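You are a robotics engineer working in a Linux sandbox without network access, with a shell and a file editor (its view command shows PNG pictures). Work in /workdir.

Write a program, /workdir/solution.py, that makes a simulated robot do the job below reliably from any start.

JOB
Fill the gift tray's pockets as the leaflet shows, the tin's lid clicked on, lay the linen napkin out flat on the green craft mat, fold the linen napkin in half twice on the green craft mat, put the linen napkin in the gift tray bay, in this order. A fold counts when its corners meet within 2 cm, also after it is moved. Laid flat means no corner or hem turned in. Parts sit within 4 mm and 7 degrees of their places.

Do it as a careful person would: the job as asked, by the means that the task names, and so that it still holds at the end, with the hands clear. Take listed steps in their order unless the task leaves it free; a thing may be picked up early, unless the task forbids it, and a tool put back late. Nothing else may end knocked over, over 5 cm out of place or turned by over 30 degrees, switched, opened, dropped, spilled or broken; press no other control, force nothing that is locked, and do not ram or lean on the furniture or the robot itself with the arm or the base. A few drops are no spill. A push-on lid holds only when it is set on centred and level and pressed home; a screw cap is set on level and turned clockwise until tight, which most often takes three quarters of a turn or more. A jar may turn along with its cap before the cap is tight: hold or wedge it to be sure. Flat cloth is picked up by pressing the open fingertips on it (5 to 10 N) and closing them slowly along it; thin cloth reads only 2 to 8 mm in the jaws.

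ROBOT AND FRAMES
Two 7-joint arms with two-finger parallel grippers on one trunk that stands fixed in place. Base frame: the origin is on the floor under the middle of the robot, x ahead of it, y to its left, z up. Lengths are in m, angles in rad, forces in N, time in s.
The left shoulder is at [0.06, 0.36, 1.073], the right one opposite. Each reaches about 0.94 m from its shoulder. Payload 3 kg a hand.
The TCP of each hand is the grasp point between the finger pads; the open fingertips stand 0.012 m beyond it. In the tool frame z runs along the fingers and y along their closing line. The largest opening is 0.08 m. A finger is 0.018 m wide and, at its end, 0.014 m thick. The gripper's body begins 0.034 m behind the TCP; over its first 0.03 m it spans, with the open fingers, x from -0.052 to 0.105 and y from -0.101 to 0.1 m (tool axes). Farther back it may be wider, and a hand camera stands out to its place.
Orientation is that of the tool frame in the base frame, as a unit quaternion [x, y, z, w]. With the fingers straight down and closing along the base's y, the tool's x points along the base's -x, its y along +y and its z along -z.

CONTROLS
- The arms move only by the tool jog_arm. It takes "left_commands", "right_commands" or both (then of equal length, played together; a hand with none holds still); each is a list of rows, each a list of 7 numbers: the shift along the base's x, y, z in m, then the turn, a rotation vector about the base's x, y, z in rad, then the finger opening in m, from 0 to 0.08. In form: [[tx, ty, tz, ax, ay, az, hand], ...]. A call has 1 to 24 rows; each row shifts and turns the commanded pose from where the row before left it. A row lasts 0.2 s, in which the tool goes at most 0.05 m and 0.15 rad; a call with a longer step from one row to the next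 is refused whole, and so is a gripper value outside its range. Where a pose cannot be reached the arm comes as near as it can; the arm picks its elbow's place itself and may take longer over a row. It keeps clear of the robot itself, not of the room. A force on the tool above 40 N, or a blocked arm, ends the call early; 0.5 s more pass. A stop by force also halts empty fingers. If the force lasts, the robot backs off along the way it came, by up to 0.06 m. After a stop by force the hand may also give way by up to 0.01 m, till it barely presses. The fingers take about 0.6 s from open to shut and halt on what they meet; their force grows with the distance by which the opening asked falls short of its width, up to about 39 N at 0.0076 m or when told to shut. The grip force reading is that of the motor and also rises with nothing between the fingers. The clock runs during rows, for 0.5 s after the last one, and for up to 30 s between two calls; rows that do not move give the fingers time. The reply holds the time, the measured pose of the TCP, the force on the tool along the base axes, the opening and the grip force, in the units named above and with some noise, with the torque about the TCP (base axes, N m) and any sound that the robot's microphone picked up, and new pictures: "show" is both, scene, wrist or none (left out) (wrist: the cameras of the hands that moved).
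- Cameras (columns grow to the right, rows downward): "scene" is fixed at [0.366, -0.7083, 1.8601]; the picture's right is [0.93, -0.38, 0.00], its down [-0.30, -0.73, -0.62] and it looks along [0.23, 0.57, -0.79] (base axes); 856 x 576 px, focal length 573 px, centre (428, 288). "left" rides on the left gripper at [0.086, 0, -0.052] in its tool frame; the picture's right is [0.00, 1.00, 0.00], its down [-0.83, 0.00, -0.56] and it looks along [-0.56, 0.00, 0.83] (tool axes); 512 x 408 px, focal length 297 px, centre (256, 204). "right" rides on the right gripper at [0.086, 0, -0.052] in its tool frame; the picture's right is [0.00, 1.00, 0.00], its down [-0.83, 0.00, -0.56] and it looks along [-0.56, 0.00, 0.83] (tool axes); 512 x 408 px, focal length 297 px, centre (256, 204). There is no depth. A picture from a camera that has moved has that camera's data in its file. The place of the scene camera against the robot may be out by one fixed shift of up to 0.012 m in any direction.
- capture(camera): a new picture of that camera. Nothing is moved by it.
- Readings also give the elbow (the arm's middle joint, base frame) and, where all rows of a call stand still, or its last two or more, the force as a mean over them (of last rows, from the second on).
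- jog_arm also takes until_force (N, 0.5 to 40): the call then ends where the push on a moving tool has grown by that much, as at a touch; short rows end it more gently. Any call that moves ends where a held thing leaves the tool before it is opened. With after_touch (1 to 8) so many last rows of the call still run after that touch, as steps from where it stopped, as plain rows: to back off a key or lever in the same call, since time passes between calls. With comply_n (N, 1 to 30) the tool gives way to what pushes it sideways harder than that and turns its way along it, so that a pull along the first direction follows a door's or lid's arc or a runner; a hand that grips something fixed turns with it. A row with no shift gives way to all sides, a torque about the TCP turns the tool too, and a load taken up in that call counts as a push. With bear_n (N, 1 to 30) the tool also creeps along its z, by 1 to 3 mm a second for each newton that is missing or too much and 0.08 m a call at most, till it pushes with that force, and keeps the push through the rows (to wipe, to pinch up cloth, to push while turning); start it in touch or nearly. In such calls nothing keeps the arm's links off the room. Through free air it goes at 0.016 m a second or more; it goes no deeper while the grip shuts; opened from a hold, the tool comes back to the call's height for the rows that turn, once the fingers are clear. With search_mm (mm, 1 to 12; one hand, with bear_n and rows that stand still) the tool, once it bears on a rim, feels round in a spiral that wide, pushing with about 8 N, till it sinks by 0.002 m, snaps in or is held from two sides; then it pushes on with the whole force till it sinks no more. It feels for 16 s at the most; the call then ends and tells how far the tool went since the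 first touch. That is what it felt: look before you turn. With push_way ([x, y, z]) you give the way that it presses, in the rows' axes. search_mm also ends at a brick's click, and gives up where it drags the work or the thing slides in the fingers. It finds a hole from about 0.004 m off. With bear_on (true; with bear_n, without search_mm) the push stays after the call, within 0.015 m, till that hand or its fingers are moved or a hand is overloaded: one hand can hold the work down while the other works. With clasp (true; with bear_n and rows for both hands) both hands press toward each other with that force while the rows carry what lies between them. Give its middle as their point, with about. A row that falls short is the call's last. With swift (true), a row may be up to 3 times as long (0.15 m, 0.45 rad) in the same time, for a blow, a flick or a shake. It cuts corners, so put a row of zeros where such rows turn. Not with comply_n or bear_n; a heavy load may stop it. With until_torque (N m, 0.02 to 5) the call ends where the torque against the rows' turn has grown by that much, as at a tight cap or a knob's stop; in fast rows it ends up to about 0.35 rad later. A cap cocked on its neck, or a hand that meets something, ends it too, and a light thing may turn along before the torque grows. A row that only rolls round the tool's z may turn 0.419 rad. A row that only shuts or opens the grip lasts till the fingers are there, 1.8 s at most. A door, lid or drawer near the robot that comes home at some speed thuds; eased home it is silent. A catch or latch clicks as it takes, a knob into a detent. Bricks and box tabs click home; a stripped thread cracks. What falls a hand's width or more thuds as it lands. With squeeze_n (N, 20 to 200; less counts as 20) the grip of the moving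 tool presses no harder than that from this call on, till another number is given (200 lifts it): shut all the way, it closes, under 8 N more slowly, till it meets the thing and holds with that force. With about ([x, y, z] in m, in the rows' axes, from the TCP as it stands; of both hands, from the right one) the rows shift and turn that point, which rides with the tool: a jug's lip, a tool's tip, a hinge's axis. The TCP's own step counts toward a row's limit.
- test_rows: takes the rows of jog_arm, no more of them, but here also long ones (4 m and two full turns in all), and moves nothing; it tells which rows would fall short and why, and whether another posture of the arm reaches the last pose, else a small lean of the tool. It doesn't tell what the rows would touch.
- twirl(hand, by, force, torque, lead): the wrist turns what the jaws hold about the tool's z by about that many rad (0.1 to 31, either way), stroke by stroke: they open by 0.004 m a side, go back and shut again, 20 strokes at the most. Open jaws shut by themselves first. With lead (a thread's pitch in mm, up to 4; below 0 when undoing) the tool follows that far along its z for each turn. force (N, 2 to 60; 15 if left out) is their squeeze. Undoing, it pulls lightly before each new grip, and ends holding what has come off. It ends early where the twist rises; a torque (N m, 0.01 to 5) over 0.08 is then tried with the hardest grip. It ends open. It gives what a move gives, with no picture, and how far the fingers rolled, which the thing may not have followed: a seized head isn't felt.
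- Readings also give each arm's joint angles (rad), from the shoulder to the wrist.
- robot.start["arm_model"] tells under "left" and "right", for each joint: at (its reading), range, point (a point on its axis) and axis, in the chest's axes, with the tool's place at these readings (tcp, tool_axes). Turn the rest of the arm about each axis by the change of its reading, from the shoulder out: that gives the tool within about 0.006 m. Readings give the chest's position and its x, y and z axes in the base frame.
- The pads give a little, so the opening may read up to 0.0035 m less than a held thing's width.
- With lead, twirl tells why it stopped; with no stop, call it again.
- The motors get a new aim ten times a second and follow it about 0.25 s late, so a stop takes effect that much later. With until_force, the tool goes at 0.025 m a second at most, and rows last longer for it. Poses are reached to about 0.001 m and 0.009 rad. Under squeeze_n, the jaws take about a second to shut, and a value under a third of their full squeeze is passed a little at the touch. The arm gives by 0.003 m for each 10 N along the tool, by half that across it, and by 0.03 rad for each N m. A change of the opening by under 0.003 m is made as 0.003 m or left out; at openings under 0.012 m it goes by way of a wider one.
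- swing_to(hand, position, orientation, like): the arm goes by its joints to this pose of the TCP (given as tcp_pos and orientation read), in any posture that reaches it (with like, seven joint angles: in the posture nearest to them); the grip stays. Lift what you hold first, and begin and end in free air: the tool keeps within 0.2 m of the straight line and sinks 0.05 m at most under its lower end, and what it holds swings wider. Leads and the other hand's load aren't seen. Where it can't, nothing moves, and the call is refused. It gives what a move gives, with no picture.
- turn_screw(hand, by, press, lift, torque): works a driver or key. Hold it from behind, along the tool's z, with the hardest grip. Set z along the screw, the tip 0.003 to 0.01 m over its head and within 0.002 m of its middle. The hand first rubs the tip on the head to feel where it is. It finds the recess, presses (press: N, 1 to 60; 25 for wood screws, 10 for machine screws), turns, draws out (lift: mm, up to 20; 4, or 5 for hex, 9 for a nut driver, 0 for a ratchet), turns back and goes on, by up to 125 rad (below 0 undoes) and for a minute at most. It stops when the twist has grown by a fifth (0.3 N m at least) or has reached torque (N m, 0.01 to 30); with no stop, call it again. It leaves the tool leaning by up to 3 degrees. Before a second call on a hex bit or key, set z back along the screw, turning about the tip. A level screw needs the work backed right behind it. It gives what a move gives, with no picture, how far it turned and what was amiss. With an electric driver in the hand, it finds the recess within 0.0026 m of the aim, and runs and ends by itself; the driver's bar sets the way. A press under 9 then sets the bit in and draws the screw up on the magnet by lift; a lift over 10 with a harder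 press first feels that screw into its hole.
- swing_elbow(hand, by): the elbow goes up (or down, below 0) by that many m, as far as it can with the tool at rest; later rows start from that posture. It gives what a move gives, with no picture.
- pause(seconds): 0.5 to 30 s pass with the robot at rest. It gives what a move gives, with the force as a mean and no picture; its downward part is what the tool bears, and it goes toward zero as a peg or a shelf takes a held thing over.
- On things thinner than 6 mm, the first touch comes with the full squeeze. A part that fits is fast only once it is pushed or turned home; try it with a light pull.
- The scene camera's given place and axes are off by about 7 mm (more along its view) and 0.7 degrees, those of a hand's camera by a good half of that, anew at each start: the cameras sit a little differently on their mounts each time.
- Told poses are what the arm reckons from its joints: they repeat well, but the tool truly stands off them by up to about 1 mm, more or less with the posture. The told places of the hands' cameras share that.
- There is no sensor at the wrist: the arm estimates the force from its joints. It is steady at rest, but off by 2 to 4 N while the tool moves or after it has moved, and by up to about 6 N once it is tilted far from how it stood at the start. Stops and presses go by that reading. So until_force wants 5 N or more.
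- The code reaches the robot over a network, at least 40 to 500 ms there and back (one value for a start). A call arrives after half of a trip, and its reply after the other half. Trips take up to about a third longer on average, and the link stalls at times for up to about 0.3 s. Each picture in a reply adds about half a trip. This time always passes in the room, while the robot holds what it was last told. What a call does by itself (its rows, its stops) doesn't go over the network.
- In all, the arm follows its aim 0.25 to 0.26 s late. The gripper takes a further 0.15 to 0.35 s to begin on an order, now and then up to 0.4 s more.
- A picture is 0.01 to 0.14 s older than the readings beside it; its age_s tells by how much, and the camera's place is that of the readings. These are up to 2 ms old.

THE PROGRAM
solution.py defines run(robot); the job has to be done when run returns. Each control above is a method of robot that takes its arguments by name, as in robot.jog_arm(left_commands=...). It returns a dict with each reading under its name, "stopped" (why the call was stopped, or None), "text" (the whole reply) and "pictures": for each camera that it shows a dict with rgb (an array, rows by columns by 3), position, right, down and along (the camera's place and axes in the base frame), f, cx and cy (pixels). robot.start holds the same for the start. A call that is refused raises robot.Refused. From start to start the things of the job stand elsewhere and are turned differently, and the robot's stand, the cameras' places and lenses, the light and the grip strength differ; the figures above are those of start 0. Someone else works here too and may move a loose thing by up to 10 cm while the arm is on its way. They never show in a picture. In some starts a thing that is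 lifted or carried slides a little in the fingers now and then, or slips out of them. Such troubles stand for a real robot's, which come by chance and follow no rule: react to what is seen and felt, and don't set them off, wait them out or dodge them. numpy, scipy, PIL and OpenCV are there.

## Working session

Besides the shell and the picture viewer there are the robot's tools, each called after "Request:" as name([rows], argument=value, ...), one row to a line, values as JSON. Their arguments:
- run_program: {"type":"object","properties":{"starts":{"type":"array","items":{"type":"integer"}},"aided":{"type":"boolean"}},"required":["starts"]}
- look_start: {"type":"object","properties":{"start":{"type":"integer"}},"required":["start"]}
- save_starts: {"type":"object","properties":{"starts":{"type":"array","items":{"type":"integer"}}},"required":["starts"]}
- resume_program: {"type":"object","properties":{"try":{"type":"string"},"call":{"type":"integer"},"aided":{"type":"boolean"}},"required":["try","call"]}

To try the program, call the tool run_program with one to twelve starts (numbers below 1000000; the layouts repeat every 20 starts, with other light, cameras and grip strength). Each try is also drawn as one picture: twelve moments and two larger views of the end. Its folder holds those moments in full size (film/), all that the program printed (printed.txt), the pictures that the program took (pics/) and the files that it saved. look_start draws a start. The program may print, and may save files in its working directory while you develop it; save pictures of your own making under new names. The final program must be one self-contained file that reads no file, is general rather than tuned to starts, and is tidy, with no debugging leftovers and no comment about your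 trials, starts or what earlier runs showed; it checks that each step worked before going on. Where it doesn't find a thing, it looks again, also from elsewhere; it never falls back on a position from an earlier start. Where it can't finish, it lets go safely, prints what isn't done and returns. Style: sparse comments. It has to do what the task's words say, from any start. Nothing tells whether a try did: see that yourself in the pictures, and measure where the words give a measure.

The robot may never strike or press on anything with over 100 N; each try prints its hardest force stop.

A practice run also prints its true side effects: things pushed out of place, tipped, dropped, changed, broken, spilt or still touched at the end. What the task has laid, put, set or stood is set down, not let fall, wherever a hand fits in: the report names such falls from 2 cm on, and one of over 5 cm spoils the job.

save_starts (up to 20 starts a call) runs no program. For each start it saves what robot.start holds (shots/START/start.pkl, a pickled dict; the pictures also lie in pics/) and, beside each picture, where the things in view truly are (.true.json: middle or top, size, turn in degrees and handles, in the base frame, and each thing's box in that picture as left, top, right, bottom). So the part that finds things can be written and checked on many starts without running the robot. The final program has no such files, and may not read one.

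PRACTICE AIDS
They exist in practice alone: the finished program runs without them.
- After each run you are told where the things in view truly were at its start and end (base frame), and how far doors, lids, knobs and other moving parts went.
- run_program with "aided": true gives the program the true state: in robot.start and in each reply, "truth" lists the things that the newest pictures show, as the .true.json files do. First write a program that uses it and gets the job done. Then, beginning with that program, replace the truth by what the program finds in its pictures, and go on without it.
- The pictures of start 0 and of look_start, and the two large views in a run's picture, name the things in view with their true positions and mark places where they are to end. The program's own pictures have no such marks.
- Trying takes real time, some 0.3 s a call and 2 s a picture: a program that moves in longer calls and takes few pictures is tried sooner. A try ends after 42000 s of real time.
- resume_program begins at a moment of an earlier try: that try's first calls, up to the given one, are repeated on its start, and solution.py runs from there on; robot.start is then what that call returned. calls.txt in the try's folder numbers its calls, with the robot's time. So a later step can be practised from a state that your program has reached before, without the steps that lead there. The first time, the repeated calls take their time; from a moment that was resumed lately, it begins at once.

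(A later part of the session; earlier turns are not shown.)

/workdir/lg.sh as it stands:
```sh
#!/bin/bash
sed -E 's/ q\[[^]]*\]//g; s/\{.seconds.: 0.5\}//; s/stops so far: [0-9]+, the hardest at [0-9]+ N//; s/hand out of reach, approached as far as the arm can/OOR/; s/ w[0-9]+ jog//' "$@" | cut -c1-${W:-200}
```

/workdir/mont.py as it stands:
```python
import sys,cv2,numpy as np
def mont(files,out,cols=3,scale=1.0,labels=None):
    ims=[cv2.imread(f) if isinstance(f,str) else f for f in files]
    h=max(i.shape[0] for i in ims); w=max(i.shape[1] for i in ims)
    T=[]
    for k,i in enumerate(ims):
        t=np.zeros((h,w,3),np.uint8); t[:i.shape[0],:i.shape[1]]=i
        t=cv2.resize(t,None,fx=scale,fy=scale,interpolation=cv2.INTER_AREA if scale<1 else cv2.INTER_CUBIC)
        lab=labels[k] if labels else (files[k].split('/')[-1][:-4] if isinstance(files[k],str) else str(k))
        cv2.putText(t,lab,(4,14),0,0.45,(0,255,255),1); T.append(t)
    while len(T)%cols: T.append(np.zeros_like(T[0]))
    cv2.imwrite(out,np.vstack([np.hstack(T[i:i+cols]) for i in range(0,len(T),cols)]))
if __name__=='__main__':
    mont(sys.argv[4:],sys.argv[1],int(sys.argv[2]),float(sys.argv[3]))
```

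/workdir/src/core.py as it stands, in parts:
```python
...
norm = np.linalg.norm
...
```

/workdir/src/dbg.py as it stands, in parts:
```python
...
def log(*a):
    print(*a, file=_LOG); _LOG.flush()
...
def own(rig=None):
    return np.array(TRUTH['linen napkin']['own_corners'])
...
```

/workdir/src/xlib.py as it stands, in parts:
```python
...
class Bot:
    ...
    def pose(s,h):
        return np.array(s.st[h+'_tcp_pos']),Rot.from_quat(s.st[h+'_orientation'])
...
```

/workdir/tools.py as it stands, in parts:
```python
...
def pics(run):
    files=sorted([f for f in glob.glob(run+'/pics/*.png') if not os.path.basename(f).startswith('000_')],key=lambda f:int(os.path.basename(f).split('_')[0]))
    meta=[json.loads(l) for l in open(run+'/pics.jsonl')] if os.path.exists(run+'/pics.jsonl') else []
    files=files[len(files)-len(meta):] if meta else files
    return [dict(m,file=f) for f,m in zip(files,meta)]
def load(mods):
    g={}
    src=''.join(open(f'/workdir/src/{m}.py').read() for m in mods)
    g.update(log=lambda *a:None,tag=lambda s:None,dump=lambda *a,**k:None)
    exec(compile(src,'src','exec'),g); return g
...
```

View /workdir/v/a.png

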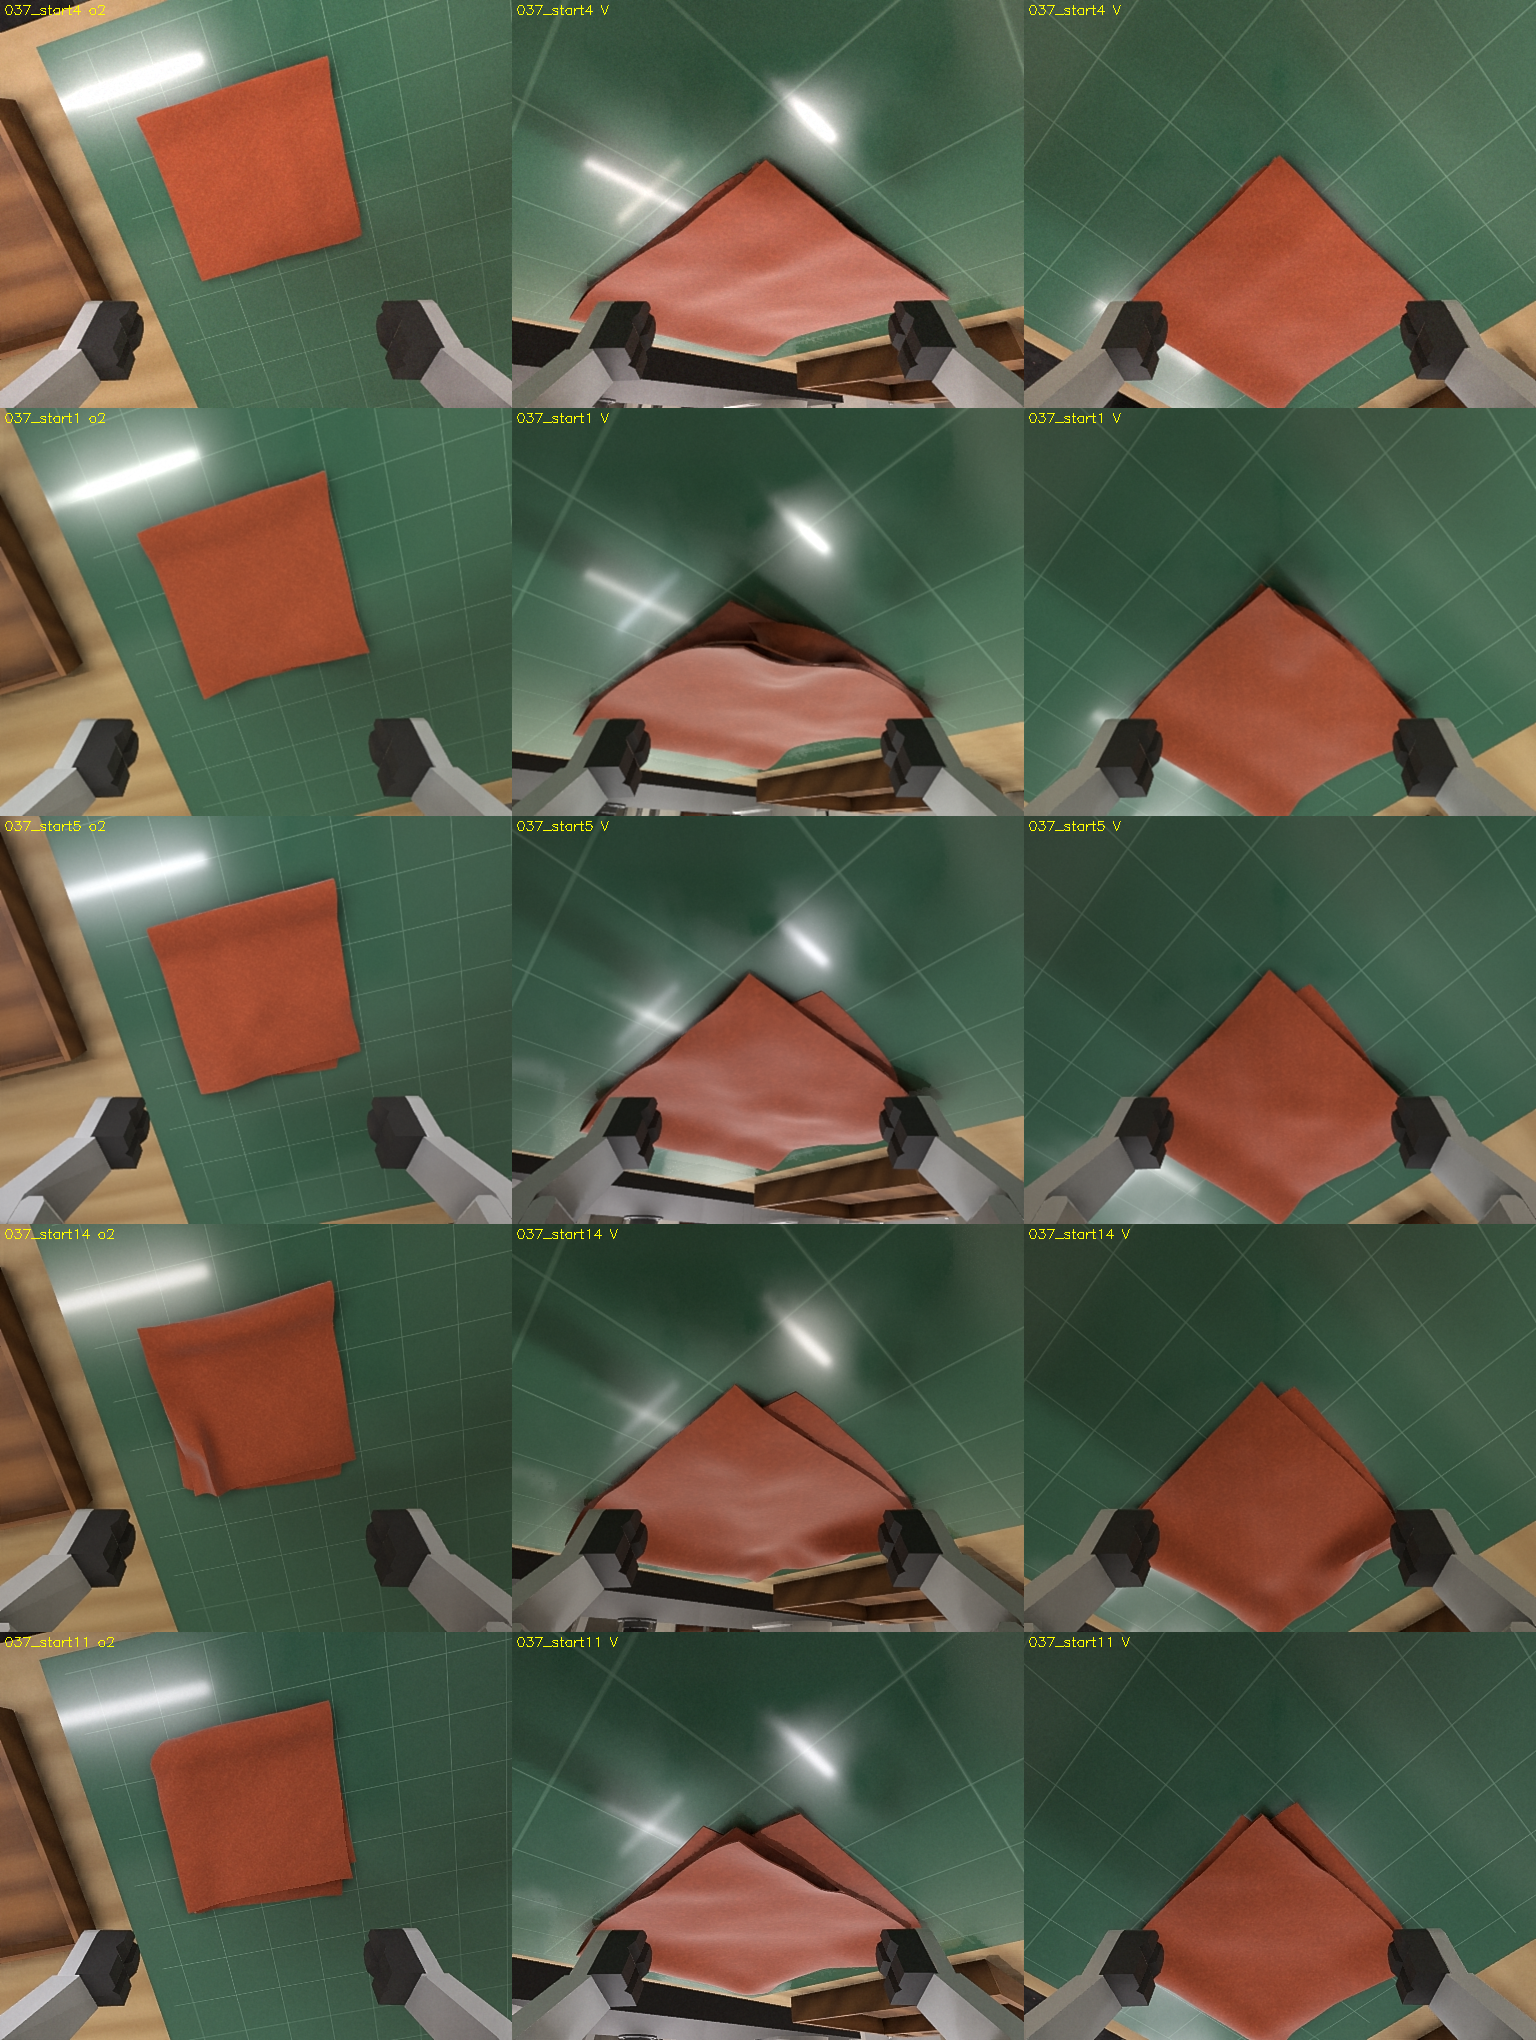

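```bash
cd /workdir; cat > an13.py <<'E'
from tools import *
g=load(['core','see_cloth','see_air','see_tray','tray','cloth'])
for r in ['037_start9','036_start3']:
    P=pics('runs/'+r)
    for i,p in enumerate(P):
        n=[t for t in p['truth'] or [] if t['name']=='linen napkin']
        if p['tag'] in('o','lay') and n: print(r,p['call'],p['tag'],n[0]['lies_open'],n[0]['own_corners'])
for y in (0.257,0.25,0.245,0.24):
  for x in (0.419,0.415,0.41,0.40):
    p=g['side_pinch']('right',np.array([x+0.1675,y+0.016]),np.array([0,1.]),0.06)
    print(x,y,p.pose and (round(np.degrees(p.pose[2])),round(np.degrees(p.yaw))),end=' | ')
  print()
E
python3 an13.py; awk '/^## lay/{p=1;n=0} p&&n<12{print; n++}' runs/037_start5/log.txt | W=330 ./lg.sh | head -12
```

```text
037_start9 26 o 0.22 [[0.632, -0.162, 0.745], [0.74, -0.106, 0.741], [0.739, -0.085, 0.75], [0.579, 0.001, 0.756]]
037_start9 96 lay 0.11 [[0.807, 0.085, 0.807], [0.776, 0.081, 1.133], [0.793, 0.387, 1.153], [0.765, 0.403, 0.824]]
037_start9 98 lay 0.82 [[0.664, 0.097, 0.743], [0.373, 0.085, 0.799], [0.395, 0.393, 0.813], [0.604, 0.412, 0.743]]
037_start9 99 lay 0.81 [[0.664, 0.097, 0.743], [0.373, 0.086, 0.799], [0.395, 0.393, 0.813], [0.604, 0.412, 0.743]]
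037_start9 104 o 0.91 [[0.664, 0.097, 0.743], [0.329, 0.082, 0.743], [0.304, 0.383, 0.741], [0.603, 0.413, 0.743]]
037_start9 106 o 0.91 [[0.664, 0.097, 0.743], [0.329, 0.082, 0.743], [0.304, 0.383, 0.741], [0.603, 0.413, 0.743]]
037_start9 113 o 0.99 [[0.684, 0.072, 0.743], [0.35, 0.077, 0.743], [0.347, 0.408, 0.743], [0.666, 0.391, 0.743]]
037_start9 120 o 0.99 [[0.683, 0.071, 0.743], [0.349, 0.077, 0.743], [0.348, 0.408, 0.743], [0.666, 0.391, 0.743]]
037_start9 127 o 0.99 [[0.683, 0.071, 0.743], [0.348, 0.076, 0.743], [0.348, 0.408, 0.743], [0.666, 0.391, 0.743]]
037_start9 191 lay 0.12 [[0.806, 0.056, 0.82], [0.789, 0.09, 1.087], [0.779, 0.393, 1.125], [0.814, 0.375, 0.816]]
037_start9 193 lay 0.9 [[0.657, 0.038, 0.741], [0.372, 0.086, 0.747], [0.373, 0.396, 0.792], [0.662, 0.355, 0.743]]
037_start9 194 lay 0.9 [[0.657, 0.038, 0.741], [0.372, 0.086, 0.748], [0.373, 0.396, 0.792], [0.662, 0.355, 0.743]]
037_start9 199 o 0.86 [[0.634, 0.037, 0.741], [0.325, 0.154, 0.743], [0.386, 0.437, 0.743], [0.663, 0.356, 0.743]]
037_start9 206 o 0.98 [[0.673, 0.068, 0.743], [0.343, 0.093, 0.744], [0.352, 0.415, 0.743], [0.667, 0.389, 0.743]]
037_start9 213 o 0.99 [[0.678, 0.07, 0.743], [0.347, 0.088, 0.744], [0.352, 0.414, 0.743], [0.668, 0.392, 0.743]]
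037_start9 220 o 0.99 [[0.679, 0.071, 0.743], [0.348, 0.088, 0.744], [0.352, 0.413, 0.743], [0.668, 0.393, 0.743]]
036_start3 147 o 0.22 [[0.732, 0.038, 0.745], [0.84, 0.094, 0.741], [0.839, 0.115, 0.75], [0.679, 0.201, 0.756]]
036_start3 196 lay 0.15 [[0.777, 0.232, 0.809], [0.778, 0.375, 0.898], [0.79, 0.531, 1.108], [0.774, 0.204, 1.122]]
036_start3 198 lay 0.52 [[0.742, 0.334, 0.743], [0.601, 0.405, 0.743], [0.452, 0.592, 0.773], [0.446, 0.262, 0.788]]
036_start3 199 lay 0.52 [[0.742, 0.334, 0.743], [0.601, 0.405, 0.743], [0.452, 0.592, 0.773], [0.446, 0.263, 0.788]]
036_start3 203 o 0.58 [[0.742, 0.333, 0.743], [0.601, 0.405, 0.743], [0.458, 0.52, 0.744], [0.418, 0.25, 0.741]]
036_start3 269 lay 0.14 [[0.809, 0.21, 0.808], [0.771, 0.202, 1.122], [0.776, 0.513, 1.121], [0.793, 0.54, 0.834]]
036_start3 271 lay 0.91 [[0.746, 0.241, 0.746], [0.443, 0.266, 0.791], [0.437, 0.574, 0.781], [0.724, 0.541, 0.743]]
036_start3 272 lay 0.91 [[0.746, 0.241, 0.746], [0.443, 0.266, 0.791], [0.437, 0.575, 0.781], [0.724, 0.541, 0.743]]
036_start3 276 o 0.97 [[0.747, 0.242, 0.746], [0.413, 0.26, 0.745], [0.424, 0.587, 0.743], [0.721, 0.542, 0.743]]
036_start3 283 o 0.98 [[0.752, 0.252, 0.746], [0.417, 0.261, 0.745], [0.421, 0.59, 0.743], [0.72, 0.555, 0.743]]
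036_start3 290 o 0.99 [[0.753, 0.254, 0.746], [0.417, 0.26, 0.745], [0.42, 0.589, 0.743], [0.72, 0.557, 0.743]]
036_start3 297 o 0.99 [[0.753, 0.254, 0.747], [0.417, 0.259, 0.745], [0.419, 0.589, 0.743], [0.72, 0.556, 0.743]]
0.419 0.257 (22, 80) | 0.415 0.257 (22, 87) | 0.41 0.257 (22, 90) | 0.4 0.257 (18, 90) | 
0.419 0.25 (22, 90) | 0.415 0.25 (21, 90) | 0.41 0.25 (19, 90) | 0.4 0.25 (16, 90) | 
0.419 0.245 (20, 90) | 0.415 0.245 (19, 90) | 0.41 0.245 (17, 90) | 0.4 0.245 (14, 90) | 
0.419 0.24 (18, 90) | 0.415 0.24 (17, 90) | 0.41 0.24 (15, 90) | 0.4 0.24 (13, 90) | 
## lay
untwist 85.94366926962348
79 t137.6  L [0.4797, 0.1701, 1.3881] F[0.0, 0.6, 0.3] g0.0016 38.0N
80 t142.3  L [0.4792, 0.3452, 1.1991] F[-0.3, -2.2, 0.0] g0.0016 37.8N R [0.481, 0.0555, 1.1996] F[1.6, 0.5, -0.4] g0.0024 7.4N
81 t146.2  L [0.7458, 0.4437, 1.1175] F[-2.8, -1.3, 1.1] g0.0016 37.5N R [0.7354, 0.1379, 1.1194] F[0.1, 0.2, 0.1] g0.0024 7.2N
82 pic left [[0.738, 0.057, 0.914], [0.785, 0.143, 1.006], [0.746, 0.452, 1.126], [0.736, 0.127, 1.129]] 0.13 1.13
83 t147.3  L [0.7456, 0.4439, 1.1162] F[-1.6, -3.0, -1.8] g0.0016 37.6N R [0.7358, 0.138, 1.1193] F[0.3, 0.8, 0.5] g0.0024 7.1N  stopped in row 1 (left hand): the force on the tool passed its limit at 40 N (the readings are from after the stop); the commanded pose is now the measured one
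TROUBLE a move ended early: stopped in row 1 (left hand): the force on the tool passed its limit at 40 N (the readings are from after the stop); the commanded pose is now the measured one
84 t149.2  L [0.7457, 0.5633, 1.1183] F[-1.0, -2.1, -0.3] g0.0502 0.0N 
85 t152.3  L [0.5349, 0.5426, 1.1519] F[-0.5, -0.6, -1.5] g0.0502 0.0N 
86 t154.1  R [0.7343, 0.1378, 1.1587] F[0.2, -0.6, 0.0] g0.0024 6.9N right OOR: row 4 (row 4: the arm is stretched; short by 0.004 m and 0.052 rad) 
FELL SHORT right [0.7358 0.1379 1.25  ]
```

```bash
cd /workdir; cat > an14.py <<'E'
import glob,re,numpy as np
np.set_printoptions(linewidth=200)
for f in sorted(glob.glob('runs/03[67]*/log.txt')):
    L=open(f).read().splitlines(); own=None
    for i,l in enumerate(L):
        m=re.match(r'\d+ pic left (\[\[.*\]\]) (\S+)',l)
        if m: own=np.array(eval(m.group(1)))[:,:2]; op=m.group(2)
        m=re.match(r'flat\? \[([^]]*)\] skew (\S+) dent (\S+) blunt (\S+) area (\S+)',l)
        if m:
            c=own-own.mean(0); o=own[[int(np.argmax(c@d)) for d in ([-1,-1],[1,-1],[1,1],[-1,1])]]
            ts=np.linalg.norm(o-np.roll(o,1,0),axis=1); sk=np.linalg.norm(o[1]-o[3])-np.linalg.norm(o[0]-o[2])
            nxt=next((x for x in L[i+1:i+3] if x.startswith('## ')),'')
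            g=next((x for x in L[i+1:] if x.startswith('GAPS o1')),None) if nxt=='## F1' else None
            if g:
                cc=np.array(re.match(r'GAPS \S+ \[([^]]*)\]',g).group(1).split(),float).reshape(4,3); g=int(sorted(np.linalg.norm(cc[a]-cc[b]) for a in range(4) for b in range(a))[1])
            print(f[5:-8].ljust(12),op,(np.array(m.group(1).split(),float)*1000).round().astype(int),'true',(ts*1000).round().astype(int),'skew %3d true %3d dent %2d blunt %2d area %s'%(float(m.group(2))*1000,sk*1000,float(m.group(3))*1000,float(m.group(4))*1000,m.group(5)),nxt[3:],g or '')
E
python3 an14.py; python3 tools.py '037*' o3 4 0.7; grep -h -B1 "^bay" runs/037*/log.txt | sed 's/.*area//' 
```

```text
036_start0   0.95 [316 324 330 322] true [315 333 329 328] skew  38 true  35 dent  9 blunt  4 area 0.929 S 
036_start0   1.0 [333 327 335 331] true [330 336 336 336] skew   1 true   8 dent  4 blunt  6 area 0.980 F1 30
036_start10  0.98 [327 331 329 335] true [330 333 330 329] skew  14 true  11 dent  3 blunt  3 area 0.973 S 
036_start10  0.99 [327 332 336 335] true [329 334 336 333] skew  10 true   5 dent  2 blunt  2 area 0.986 F1 7
036_start13  0.99 [325 330 336 331] true [325 337 336 335] skew  10 true   7 dent  6 blunt  4 area 0.974 S 
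036_start13  1.0 [330 330 334 331] true [330 337 337 336] skew   7 true   5 dent 19 blunt  7 area 0.975 S 
036_start13  1.0 [329 330 335 332] true [330 337 336 336] skew   9 true   3 dent 30 blunt 20 area 0.970 S 
036_start13  1.0 [330 329 334 331] true [330 337 337 335] skew   6 true   2 dent 40 blunt 35 area 0.953  
036_start14  0.97 [319 328 331 324] true [321 338 329 331] skew  29 true  27 dent  6 blunt  3 area 0.944 S 
036_start14  1.0 [331 331 337 331] true [332 338 337 336] skew   2 true   6 dent  3 blunt  3 area 0.984 F1 7
036_start3   0.97 [327 328 333 327] true [327 334 301 300] skew  12 true  55 dent 17 blunt 25 area 0.960 S 
036_start3   0.98 [327 329 338 330] true [329 335 305 301] skew  13 true  50 dent 17 blunt 24 area 0.974 S 
036_start3   0.99 [329 330 338 331] true [329 336 305 302] skew   9 true  48 dent 17 blunt 25 area 0.980 S 
036_start3   0.99 [330 331 337 332] true [330 336 304 303] skew   9 true  48 dent 17 blunt 25 area 0.982  
036_start4   0.98 [329 333 329 326] true [330 336 331 332] skew  22 true  19 dent  3 blunt  4 area 0.967 S 
036_start4   1.0 [333 332 334 334] true [334 335 336 337] skew  10 true  11 dent  2 blunt  2 area 0.989 F1 10
036_start6   0.96 [324 332 328 326] true [328 336 329 328] skew  19 true  19 dent  4 blunt  3 area 0.957 S 
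036_start6   1.0 [331 333 335 328] true [332 337 334 332] skew   7 true   9 dent  4 blunt  3 area 0.982 F1 10
036_start8   0.98 [328 331 330 328] true [317 327 334 332] skew  18 true  26 dent  4 blunt  6 area 0.964 S 
036_start8   1.0 [333 330 333 331] true [326 330 336 335] skew  12 true  16 dent  3 blunt  4 area 0.981 F1 11
036_start9   0.98 [328 328 330 330] true [328 334 331 334] skew  20 true  13 dent  5 blunt  5 area 0.964 S 
036_start9   1.0 [333 331 334 333] true [333 337 335 336] skew   4 true   0 dent  4 blunt  4 area 0.987 F1 7
037_start0   0.8 [290 326 279 286] true [304 334 234 296] skew   9 true  70 dent 31 blunt 11 area 0.778 S 
037_start0   0.81 [289 314 265 322] true [269 320 228 319] skew -13 true  -1 dent  6 blunt  2 area 0.792 S 
037_start0   0.8 [289 314 266 322] true [269 318 228 320] skew -25 true -11 dent  7 blunt  2 area 0.791 S 
037_start0   0.8 [289 307 270 323] true [271 311 231 319] skew -18 true  -6 dent  9 blunt  2 area 0.787  
037_start1   0.98 [327 329 330 329] true [327 337 333 333] skew  17 true  18 dent  4 blunt  2 area 0.965 S 
037_start1   1.0 [333 329 332 336] true [333 334 335 337] skew  10 true  11 dent  3 blunt  2 area 0.988 F1 8
037_start10  0.97 [323 331 330 329] true [330 333 334 331] skew  17 true  15 dent  5 blunt  6 area 0.964 S 
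037_start10  0.99 [330 334 336 332] true [334 336 338 333] skew   9 true   6 dent  3 blunt  5 area 0.988 F1 18
037_start11  0.98 [324 329 335 328] true [327 337 334 333] skew  17 true  12 dent  7 blunt  2 area 0.966 S 
037_start11  0.97 [325 326 332 331] true [328 335 335 333] skew  -6 true  -2 dent  5 blunt  2 area 0.966 F1 7
037_start14  0.98 [322 335 335 323] true [316 329 337 331] skew   4 true   9 dent  9 blunt  6 area 0.961 S 
037_start14  0.99 [331 333 331 331] true [324 332 336 333] skew   8 true   6 dent  4 blunt  5 area 0.979 F1 37
037_start3   0.97 [320 329 330 323] true [320 338 331 326] skew  26 true  27 dent  7 blunt  5 area 0.946 S 
037_start3   1.0 [331 329 337 333] true [329 338 336 335] skew   2 true   8 dent  5 blunt  5 area 0.987 S 
037_start3   1.0 [332 329 337 333] true [330 338 336 335] skew   3 true   7 dent  5 blunt  5 area 0.987 S 
037_start3   1.0 [332 330 336 333] true [330 338 337 335] skew   2 true   7 dent  5 blunt  5 area 0.988 grab 
037_start4   0.98 [326 324 330 331] true [329 336 330 331] skew  14 true   9 dent  8 blunt  2 area 0.960 S 
037_start4   0.98 [325 324 333 333] true [328 336 335 331] skew  -6 true  -2 dent  5 blunt  1 area 0.965 F1 5
037_start5   0.93 [307 338 337 308] true [312 337 335 318] skew  14 true  20 dent 16 blunt  6 area 0.929 S 
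037_start5   0.98 [331 335 332 330] true [331 336 335 330] skew  10 true  11 dent  2 blunt  3 area 0.983 F1 47
037_start6   0.82 [258 333 345 282] true [256 336 336 297] skew  36 true  53 dent 30 blunt 20 area 0.806 S 
037_start6   0.99 [336 327 332 332] true [320 336 336 330] skew  11 true  11 dent  8 blunt 10 area 0.980 F1 42
037_start8   0.87 [296 315 338 307] true [244 335 333 325] skew  51 true  44 dent 18 blunt 23 area 0.853 S 
037_start8   0.98 [336 324 334 329] true [323 337 337 333] skew  11 true  10 dent  9 blunt 12 area 0.975 S 
037_start8   0.99 [337 327 335 330] true [327 336 336 334] skew   5 true   7 dent  7 blunt  8 area 0.983 F1 47
037_start9   0.91 [305 336 338 290] true [302 335 322 301] skew  -4 true  30 dent 23 blunt 15 area 0.896 S 
037_start9   0.99 [332 328 332 334] true [331 334 320 319] skew  14 true  30 dent  9 blunt 13 area 0.976 S 
037_start9   0.99 [332 329 333 333] true [331 334 320 318] skew  11 true  28 dent  9 blunt 13 area 0.979 S 
037_start9   0.99 [333 330 332 332] true [332 335 320 318] skew  10 true  27 dent  9 blunt 14 area 0.979 grab 
037_start9   0.86 [279 326 341 299] true [289 330 320 289] skew  36 true  76 dent 22 blunt 15 area 0.846 S 
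037_start9   0.98 [335 328 334 331] true [322 331 321 316] skew   7 true  33 dent 10 blunt 13 area 0.977 S 
037_start9   0.99 [337 328 333 332] true [326 331 322 317] skew   4 true  31 dent  9 blunt 12 area 0.981 S 
037_start9   0.99 [336 329 334 331] true [325 331 322 317] skew   5 true  31 dent  9 blunt 13 area 0.982  
 0.261 [ 0.3943 -0.1476]
bay [ 0.415  -0.1439]
--
 0.273 [0.4741 0.041 ]
bay [0.4642 0.0565]
--
 0.273 [ 0.5067 -0.0487]
bay [ 0.515  -0.0437]
--
 0.241 [ 0.4352 -0.0344]
bay [ 0.4646 -0.0442]
--
 0.259 [ 0.5019 -0.1435]
bay [ 0.5162 -0.1439]
--
 0.256 [ 0.394  -0.0346]
bay [ 0.4149 -0.0439]
--
 0.301 [ 0.4244 -0.0895]
bay [ 0.4155 -0.0936]
```

View /workdir/v/a.png

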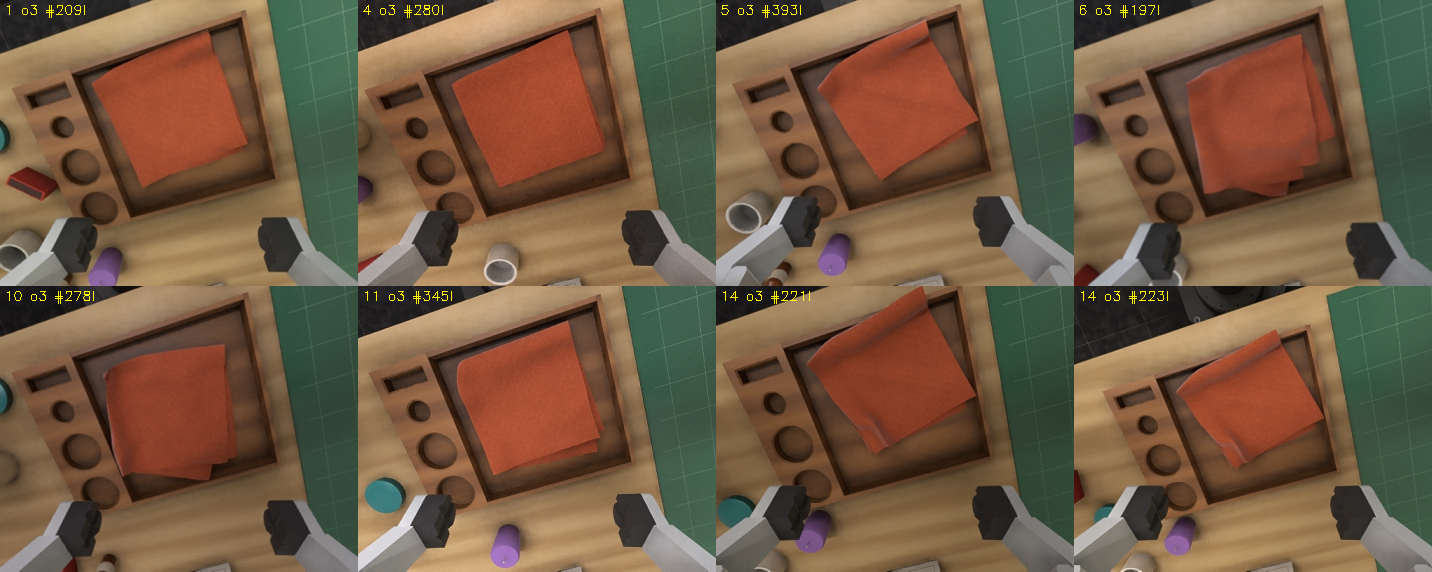

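```bash
cd /workdir && ls && cat b.sh && wc -l src/*.py && cat src/core.py
```

```text
__pycache__
an1.py
an10.py
an11.py
an12.py
an13.py
an14.py
an2.py
an3.py
an4.py
an5.py
an6.py
an7.py
an8.py
an9.py
b.sh
kin.py
lg.sh
mock.py
mockdir
mont.py
pics
runs
shots
solution.py
src
start0
t_col.py
t_col2.py
t_cone.py
t_dbg.py
t_dim.py
t_dim2.py
t_flap.py
t_geo.py
t_kin.py
t_m.py
t_out.py
t_p.py
t_see.py
t_tip.py
tools.py
v
#!/bin/bash
cd /workdir/src; cat core.py see_cloth.py see_air.py see_tray.py tray.py cloth.py dbg.py xlib3.py $1.py > ../solution.py; python3 -m py_compile ../solution.py
   532 src/cloth.py
   291 src/cloth_old.py
   383 src/cloth_v2.py
   436 src/cloth_v3.py
   471 src/cloth_v4.py
   478 src/cloth_v5.py
   515 src/cloth_v6.py
   283 src/core.py
    49 src/dbg.py
   112 src/see_air.py
   116 src/see_cloth.py
   147 src/see_cloth_v4.py
   198 src/see_tray.py
   321 src/tray.py
    46 src/x0.py
    23 src/x1.py
    64 src/x10.py
    25 src/x11.py
    23 src/x12.py
    51 src/x13.py
    13 src/x14.py
    21 src/x15.py
    16 src/x16.py
    70 src/x17.py
    30 src/x18.py
    12 src/x19.py
    49 src/x2.py
     4 src/x20.py
    77 src/x21.py
     6 src/x22.py
     6 src/x23.py
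    30 src/x24.py
   105 src/x3.py
    34 src/x4.py
    25 src/x5.py
     7 src/x6.py
    57 src/x7.py
    44 src/x8.py
    37 src/x9.py
    52 src/xc.py
    61 src/xlib.py
    92 src/xlib2.py
    66 src/xlib3.py
  5478 total
"""Packs the gift tray, then lays out, folds and stows the napkin."""
import itertools

import cv2
import numpy as np
from scipy import ndimage
from scipy.optimize import least_squares
from scipy.spatial.transform import Rotation as Rot

HANDS = ("left", "right")
BENCH = 0.74
TIPS = 0.012
OPEN = 0.08
SQUARE = np.pi / 2
DOWN = Rot.from_quat([0, 1, 0, 0])
UP = np.array([0.0, 0.0, 1.0])
CAMERA_AT = np.array([0.086, 0.0, -0.052])
SHOULDER = {"left": np.array([0.06, 0.36, 1.073]), "right": np.array([0.06, -0.36, 1.073])}
norm = np.linalg.norm


class Trouble(Exception):
    """A step did not work."""


# ---------------------------------------------------------------- geometry

def unit(v):
    v = np.asarray(v, float)
    return v / max(norm(v), 1e-12)


def heading(angle):
    return np.array([np.cos(angle), np.sin(angle)])


def bearing(v):
    return float(np.arctan2(v[1], v[0]))


def across(v):
    return np.array([-v[1], v[0]])


def wrap(angle, period=2 * np.pi):
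    return (angle + period / 2) % period - period / 2


def at(xy, z):
    return np.array([xy[0], xy[1], z], float)


def upright(yaw=0.0, lean=0.0):
    """Fingers down, the camera behind the heading yaw, fingertips swung ahead by lean."""
    return Rot.from_euler("z", yaw) * Rot.from_euler("y", -lean) * DOWN


def radial(hand, xy):
    return bearing(np.asarray(xy)[:2] - SHOULDER[hand][:2])


def stretch(hand, pos, rot):
    """Distance from the shoulder to the wrist."""
    z = rot.apply(UP)
    v = np.asarray(pos) - 0.207 * z - SHOULDER[hand]
    axial = v @ z
    return float(np.hypot(axial, norm(v - axial * z) - 0.088))


def wrist_room(hand, xy, yaw):
    """Angle left to the nearer stop of the last joint; yaw is not wrapped."""
    turn = (yaw - radial(hand, xy)) * (1 if hand == "left" else -1)
    return min(2.07 - turn, turn + 3.64)


def reaching(hand, pos, wanted):
    """The orientation nearest to the wanted one that the arm reaches comfortably."""
    side = at(across(heading(radial(hand, pos))), 0.0)
    tried = []
    for lean in sorted(np.radians(np.arange(-30, 76, 2)), key=abs):
        tried.append(Rot.from_rotvec(-lean * side) * wanted)
        if 0.27 <= stretch(hand, pos, tried[-1]) <= 0.69:
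            return tried[-1]
    return min(tried, key=lambda rot: abs(stretch(hand, pos, rot) - 0.5))


def in_reach(hand, pos):
    return stretch(hand, pos, reaching(hand, pos, DOWN)) <= 0.692


def easy_yaw(hand, xy, yaw, period=np.pi, turn=0.0):
    """The equivalent yaw that suits the wrist best, also after a further turn."""
    return min((yaw + k * period for k in range(-4, 5)), key=lambda y: abs(y + turn / 2 - radial(hand, xy))
               + 30 * max(0.0, 0.3 - min(wrist_room(hand, xy, y), wrist_room(hand, xy, y + turn))))


class View:
    """A picture with the pose of its camera."""

    def __init__(self, picture, mount=None, opening=OPEN):
        self.rgb = np.asarray(picture["rgb"])
        self.light = np.log(cv2.GaussianBlur(self.rgb.astype(np.float32), (0, 0), 0.7) + 4)
        self.told = np.array(picture["position"], float), Rot.from_matrix(
            np.array([picture["right"], picture["down"], picture["along"]], float).T).as_matrix()
        self.f, self.centre = picture["f"], np.array([picture["cx"], picture["cy"]]) - 0.5
        self.size = self.rgb.shape[1::-1]
        self.opening, self.clear = opening, self.unhidden(opening)
        self.correct(np.zeros(6) if mount is None else mount)

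    def unhidden(self, opening):
        """One where neither the hand's own fingers nor the picture's border are near."""
        mask = np.zeros(self.size[::-1], np.uint8)
        mask[3:-3, 3:-3] = 1
        axes = np.array([[0, 1, 0], [-0.829, 0, -0.559], [-0.559, 0, 0.829]])
        for side in (-1, 1):
            box = np.array([[x, side * (opening / 2 + y), z] for x in (-0.013, 0.013) for y, z in
                            ((-0.002, 0.014), (0.018, 0.014), (-0.002, -0.034), (0.036, -0.034))])
            q = (box - CAMERA_AT) @ axes.T
            cv2.fillConvexPoly(mask, cv2.convexHull(np.int32(q[:, :2] / q[:, 2:] * self.f + self.centre)), 0)
        return np.float32(mask)

    def correct(self, mount):
        pos, axes = self.told
        self.pos = pos + axes @ mount[:3]
        self.axes = axes @ Rot.from_rotvec(mount[3:]).as_matrix()

    def project(self, points):
        q = (np.asarray(points, float) - self.pos) @ self.axes
        return q[..., :2] / np.maximum(q[..., 2:], 1e-4) * self.f + self.centre

    def ray(self, pixels):
        q = (np.asarray(pixels, float) - self.centre) / self.f
        return np.concatenate([q, np.ones_like(q[..., :1])], -1) @ self.axes.T

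    def on_plane(self, pixels, z):
        d = self.ray(pixels)
        return self.pos + d * (z - self.pos[2]) / np.minimum(d[..., 2:], -1e-6)

    def sample(self, image, pixels):
        p = np.asarray(pixels, np.float32)
        grid = p.reshape(-1, p.shape[-2], 2)
        out = cv2.remap(image, grid[..., 0], grid[..., 1], cv2.INTER_LINEAR, borderValue=0)
        return out.reshape(p.shape[:-1] + image.shape[2:])


class Chart:
    """A level raster over the bench: columns run along x, rows along y."""

    def __init__(self, middle, half, step):
        self.step = step
        self.origin = np.asarray(middle, float)[:2] - half
        n = np.round(2 * np.broadcast_to(half, 2) / step).astype(int) + 1
        self.xy = self.origin + step * np.stack(np.meshgrid(np.arange(n[0]), np.arange(n[1])), -1)

    def draw(self, view, image, z):
        points = np.concatenate([self.xy, np.full(self.xy.shape[:2] + (1,), z)], -1)
        return view.sample(image, view.project(points))

    def world(self, cells):
        return self.origin + self.step * np.asarray(cells, float)

    def cell(self, xy):
        return (np.asarray(xy, float) - self.origin) / self.step


# ---------------------------------------------------------------- the robot

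class Rig:
    """Both arms, moved through absolute poses."""

    def __init__(self, robot):
        self.robot = robot
        self.state = dict(robot.start)
        self.grip = {h: OPEN for h in HANDS}
        self.mount = {h: np.zeros(6) for h in HANDS}
        self.heard = ""
        dbg_init(self)  #DBG
        self.aim = {h: (self.pos(h), self.rot(h)) for h in HANDS}

    def call(self, control, **arguments):
        reply = getattr(self.robot, control)(**arguments)
        self.state.update(reply)
        self.heard += "".join(line for line in reply["text"].lower().splitlines() if "sound" in line or "heard" in line)
        dbg_call(self, control, arguments, reply)  #DBG
        return reply

    def pos(self, hand):
        return np.array(self.state[hand + "_tcp_pos"], float)

    def rot(self, hand):
        return Rot.from_quat(self.state[hand + "_orientation"])

    def force(self, hand):
        return np.array(self.state[hand + "_contact_force"], float)

    def width(self, hand):
        return float(self.state[hand + "_grip_width"])

    def joints(self, hand):
        return np.array(self.state[hand + "_joint angles"], float)

    def yaw(self, hand):
        """The hand's yaw, unwrapped the way its last joint stands."""
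        y = self.rot(hand).apply([0, 1, 0])
        rough = radial(hand, self.pos(hand)) + self.joints(hand)[6] * (1 if hand == "left" else -1)
        return rough + wrap(bearing(y) - np.pi / 2 - rough)

    def look(self, hand):
        return View(self.call("capture", camera=hand)["pictures"][hand], self.mount[hand], self.width(hand))

    def play(self, rows, **options):
        """Sends rows in as many calls as needed; returns why they stopped, or None."""
        for first in range(0, len(next(iter(rows.values()))), 24):
            batch = {h: np.array(r[first:first + 24], float) for h, r in rows.items()}
            stopped = self.call("jog_arm", **{h + "_commands": r.tolist() for h, r in batch.items()}, **options)["stopped"]
            for h, r in batch.items():
                pos, rot = self.aim[h]
                for row in r:
                    pos, rot = pos + row[:3], Rot.from_rotvec(row[3:6]) * rot
                self.aim[h] = pos, rot
                if not stopped and (norm(pos - self.pos(h)) > 0.014 or (rot * self.rot(h).inv()).magnitude() > 0.12):
                    stopped = "fell short"
                    log("FELL SHORT", h, pos)  #DBG
            if stopped:
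                self.aim.update({h: (self.pos(h), self.rot(h)) for h in rows})
                return stopped
        return None

    def settle(self, *hands):
        """At rest in free air, the measured pose is the commanded one."""
        self.aim.update({h: (self.pos(h), self.rot(h)) for h in hands})

    def travel(self, *stations, pace=0.048, **options):
        """Each station maps hands to (position, orientation, opening); None keeps a value."""
        hands = [h for h in HANDS if any(h in s for s in stations)]
        now = dict(self.aim)
        rows = {h: [] for h in hands}
        for station in stations:
            steps = {}
            for h in hands:
                pos, rot, grip = (*station.get(h, ()), None, None, None)[:3]
                pos = now[h][0] if pos is None else np.asarray(pos, float)
                rot = now[h][1] if rot is None else rot
                if grip is not None:
                    self.grip[h] = float(np.clip(grip, 0.0, OPEN))
                steps[h] = np.r_[pos - now[h][0], (rot * now[h][1].inv()).as_rotvec()]
                now[h] = pos, rot
            need = max(max(norm(s[:3]) / station.get("pace", pace), norm(s[3:]) / 0.145) for s in steps.values())
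            n = max(int(np.ceil(need)), station.get("rows", 1))
            for h in hands:
                rows[h] += [np.r_[steps[h] / n, self.grip[h]]] * n
        return self.play(rows, **options)

    def route(self, hand, pos, yaw, lean=None, grip=None):
        """Stations of a straight move in which the wrist turns the way its joint allows."""
        start, pos, yaw0 = self.pos(hand), np.asarray(pos, float), self.yaw(hand)
        goal = reaching(hand, pos, upright(yaw)) if lean is None else upright(yaw, lean)
        tilt0 = (upright(yaw0).inv() * self.rot(hand)).as_rotvec()
        tilt1 = (upright(yaw).inv() * goal).as_rotvec()
        n = int(np.ceil(abs(yaw - yaw0) / 1.4)) or 1
        return [{hand: (start + t * (pos - start),
                        upright(yaw0 + t * (yaw - yaw0)) * Rot.from_rotvec(tilt0 + t * (tilt1 - tilt0)), grip)}
                for t in np.arange(1, n + 1) / n]

    def untwist(self, hand):
        """High above the bench, brings the arm back to its plain posture if it has left it."""
        q = self.joints(hand)
        if self.pos(hand)[2] > 1.0 and max(abs(q[2]), abs(q[4]) / 1.5) > 0.7:
            try:
                self.call("swing_to", hand=hand, position=self.aim[hand][0].tolist(), orientation=self.aim[hand][1].as_quat().tolist(),
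                          like=[radial(hand, self.pos(hand)) * (-1 if hand == "left" else 1), 0.0, 0.0, q[3], 0.0, q[5], q[6]])
            except self.robot.Refused as e:
                log("REFUSED", e)  #DBG
                return
            self.settle(hand)

    def go(self, hand, pos=None, rot=None, grip=None, **options):
        return self.travel({hand: (pos, rot, grip)}, **options)


def viewpoint(camera, yaw, lean):
    """Where the TCP is when the hand's camera is at this place."""
    return np.asarray(camera, float) - upright(yaw, lean).apply(CAMERA_AT)
```

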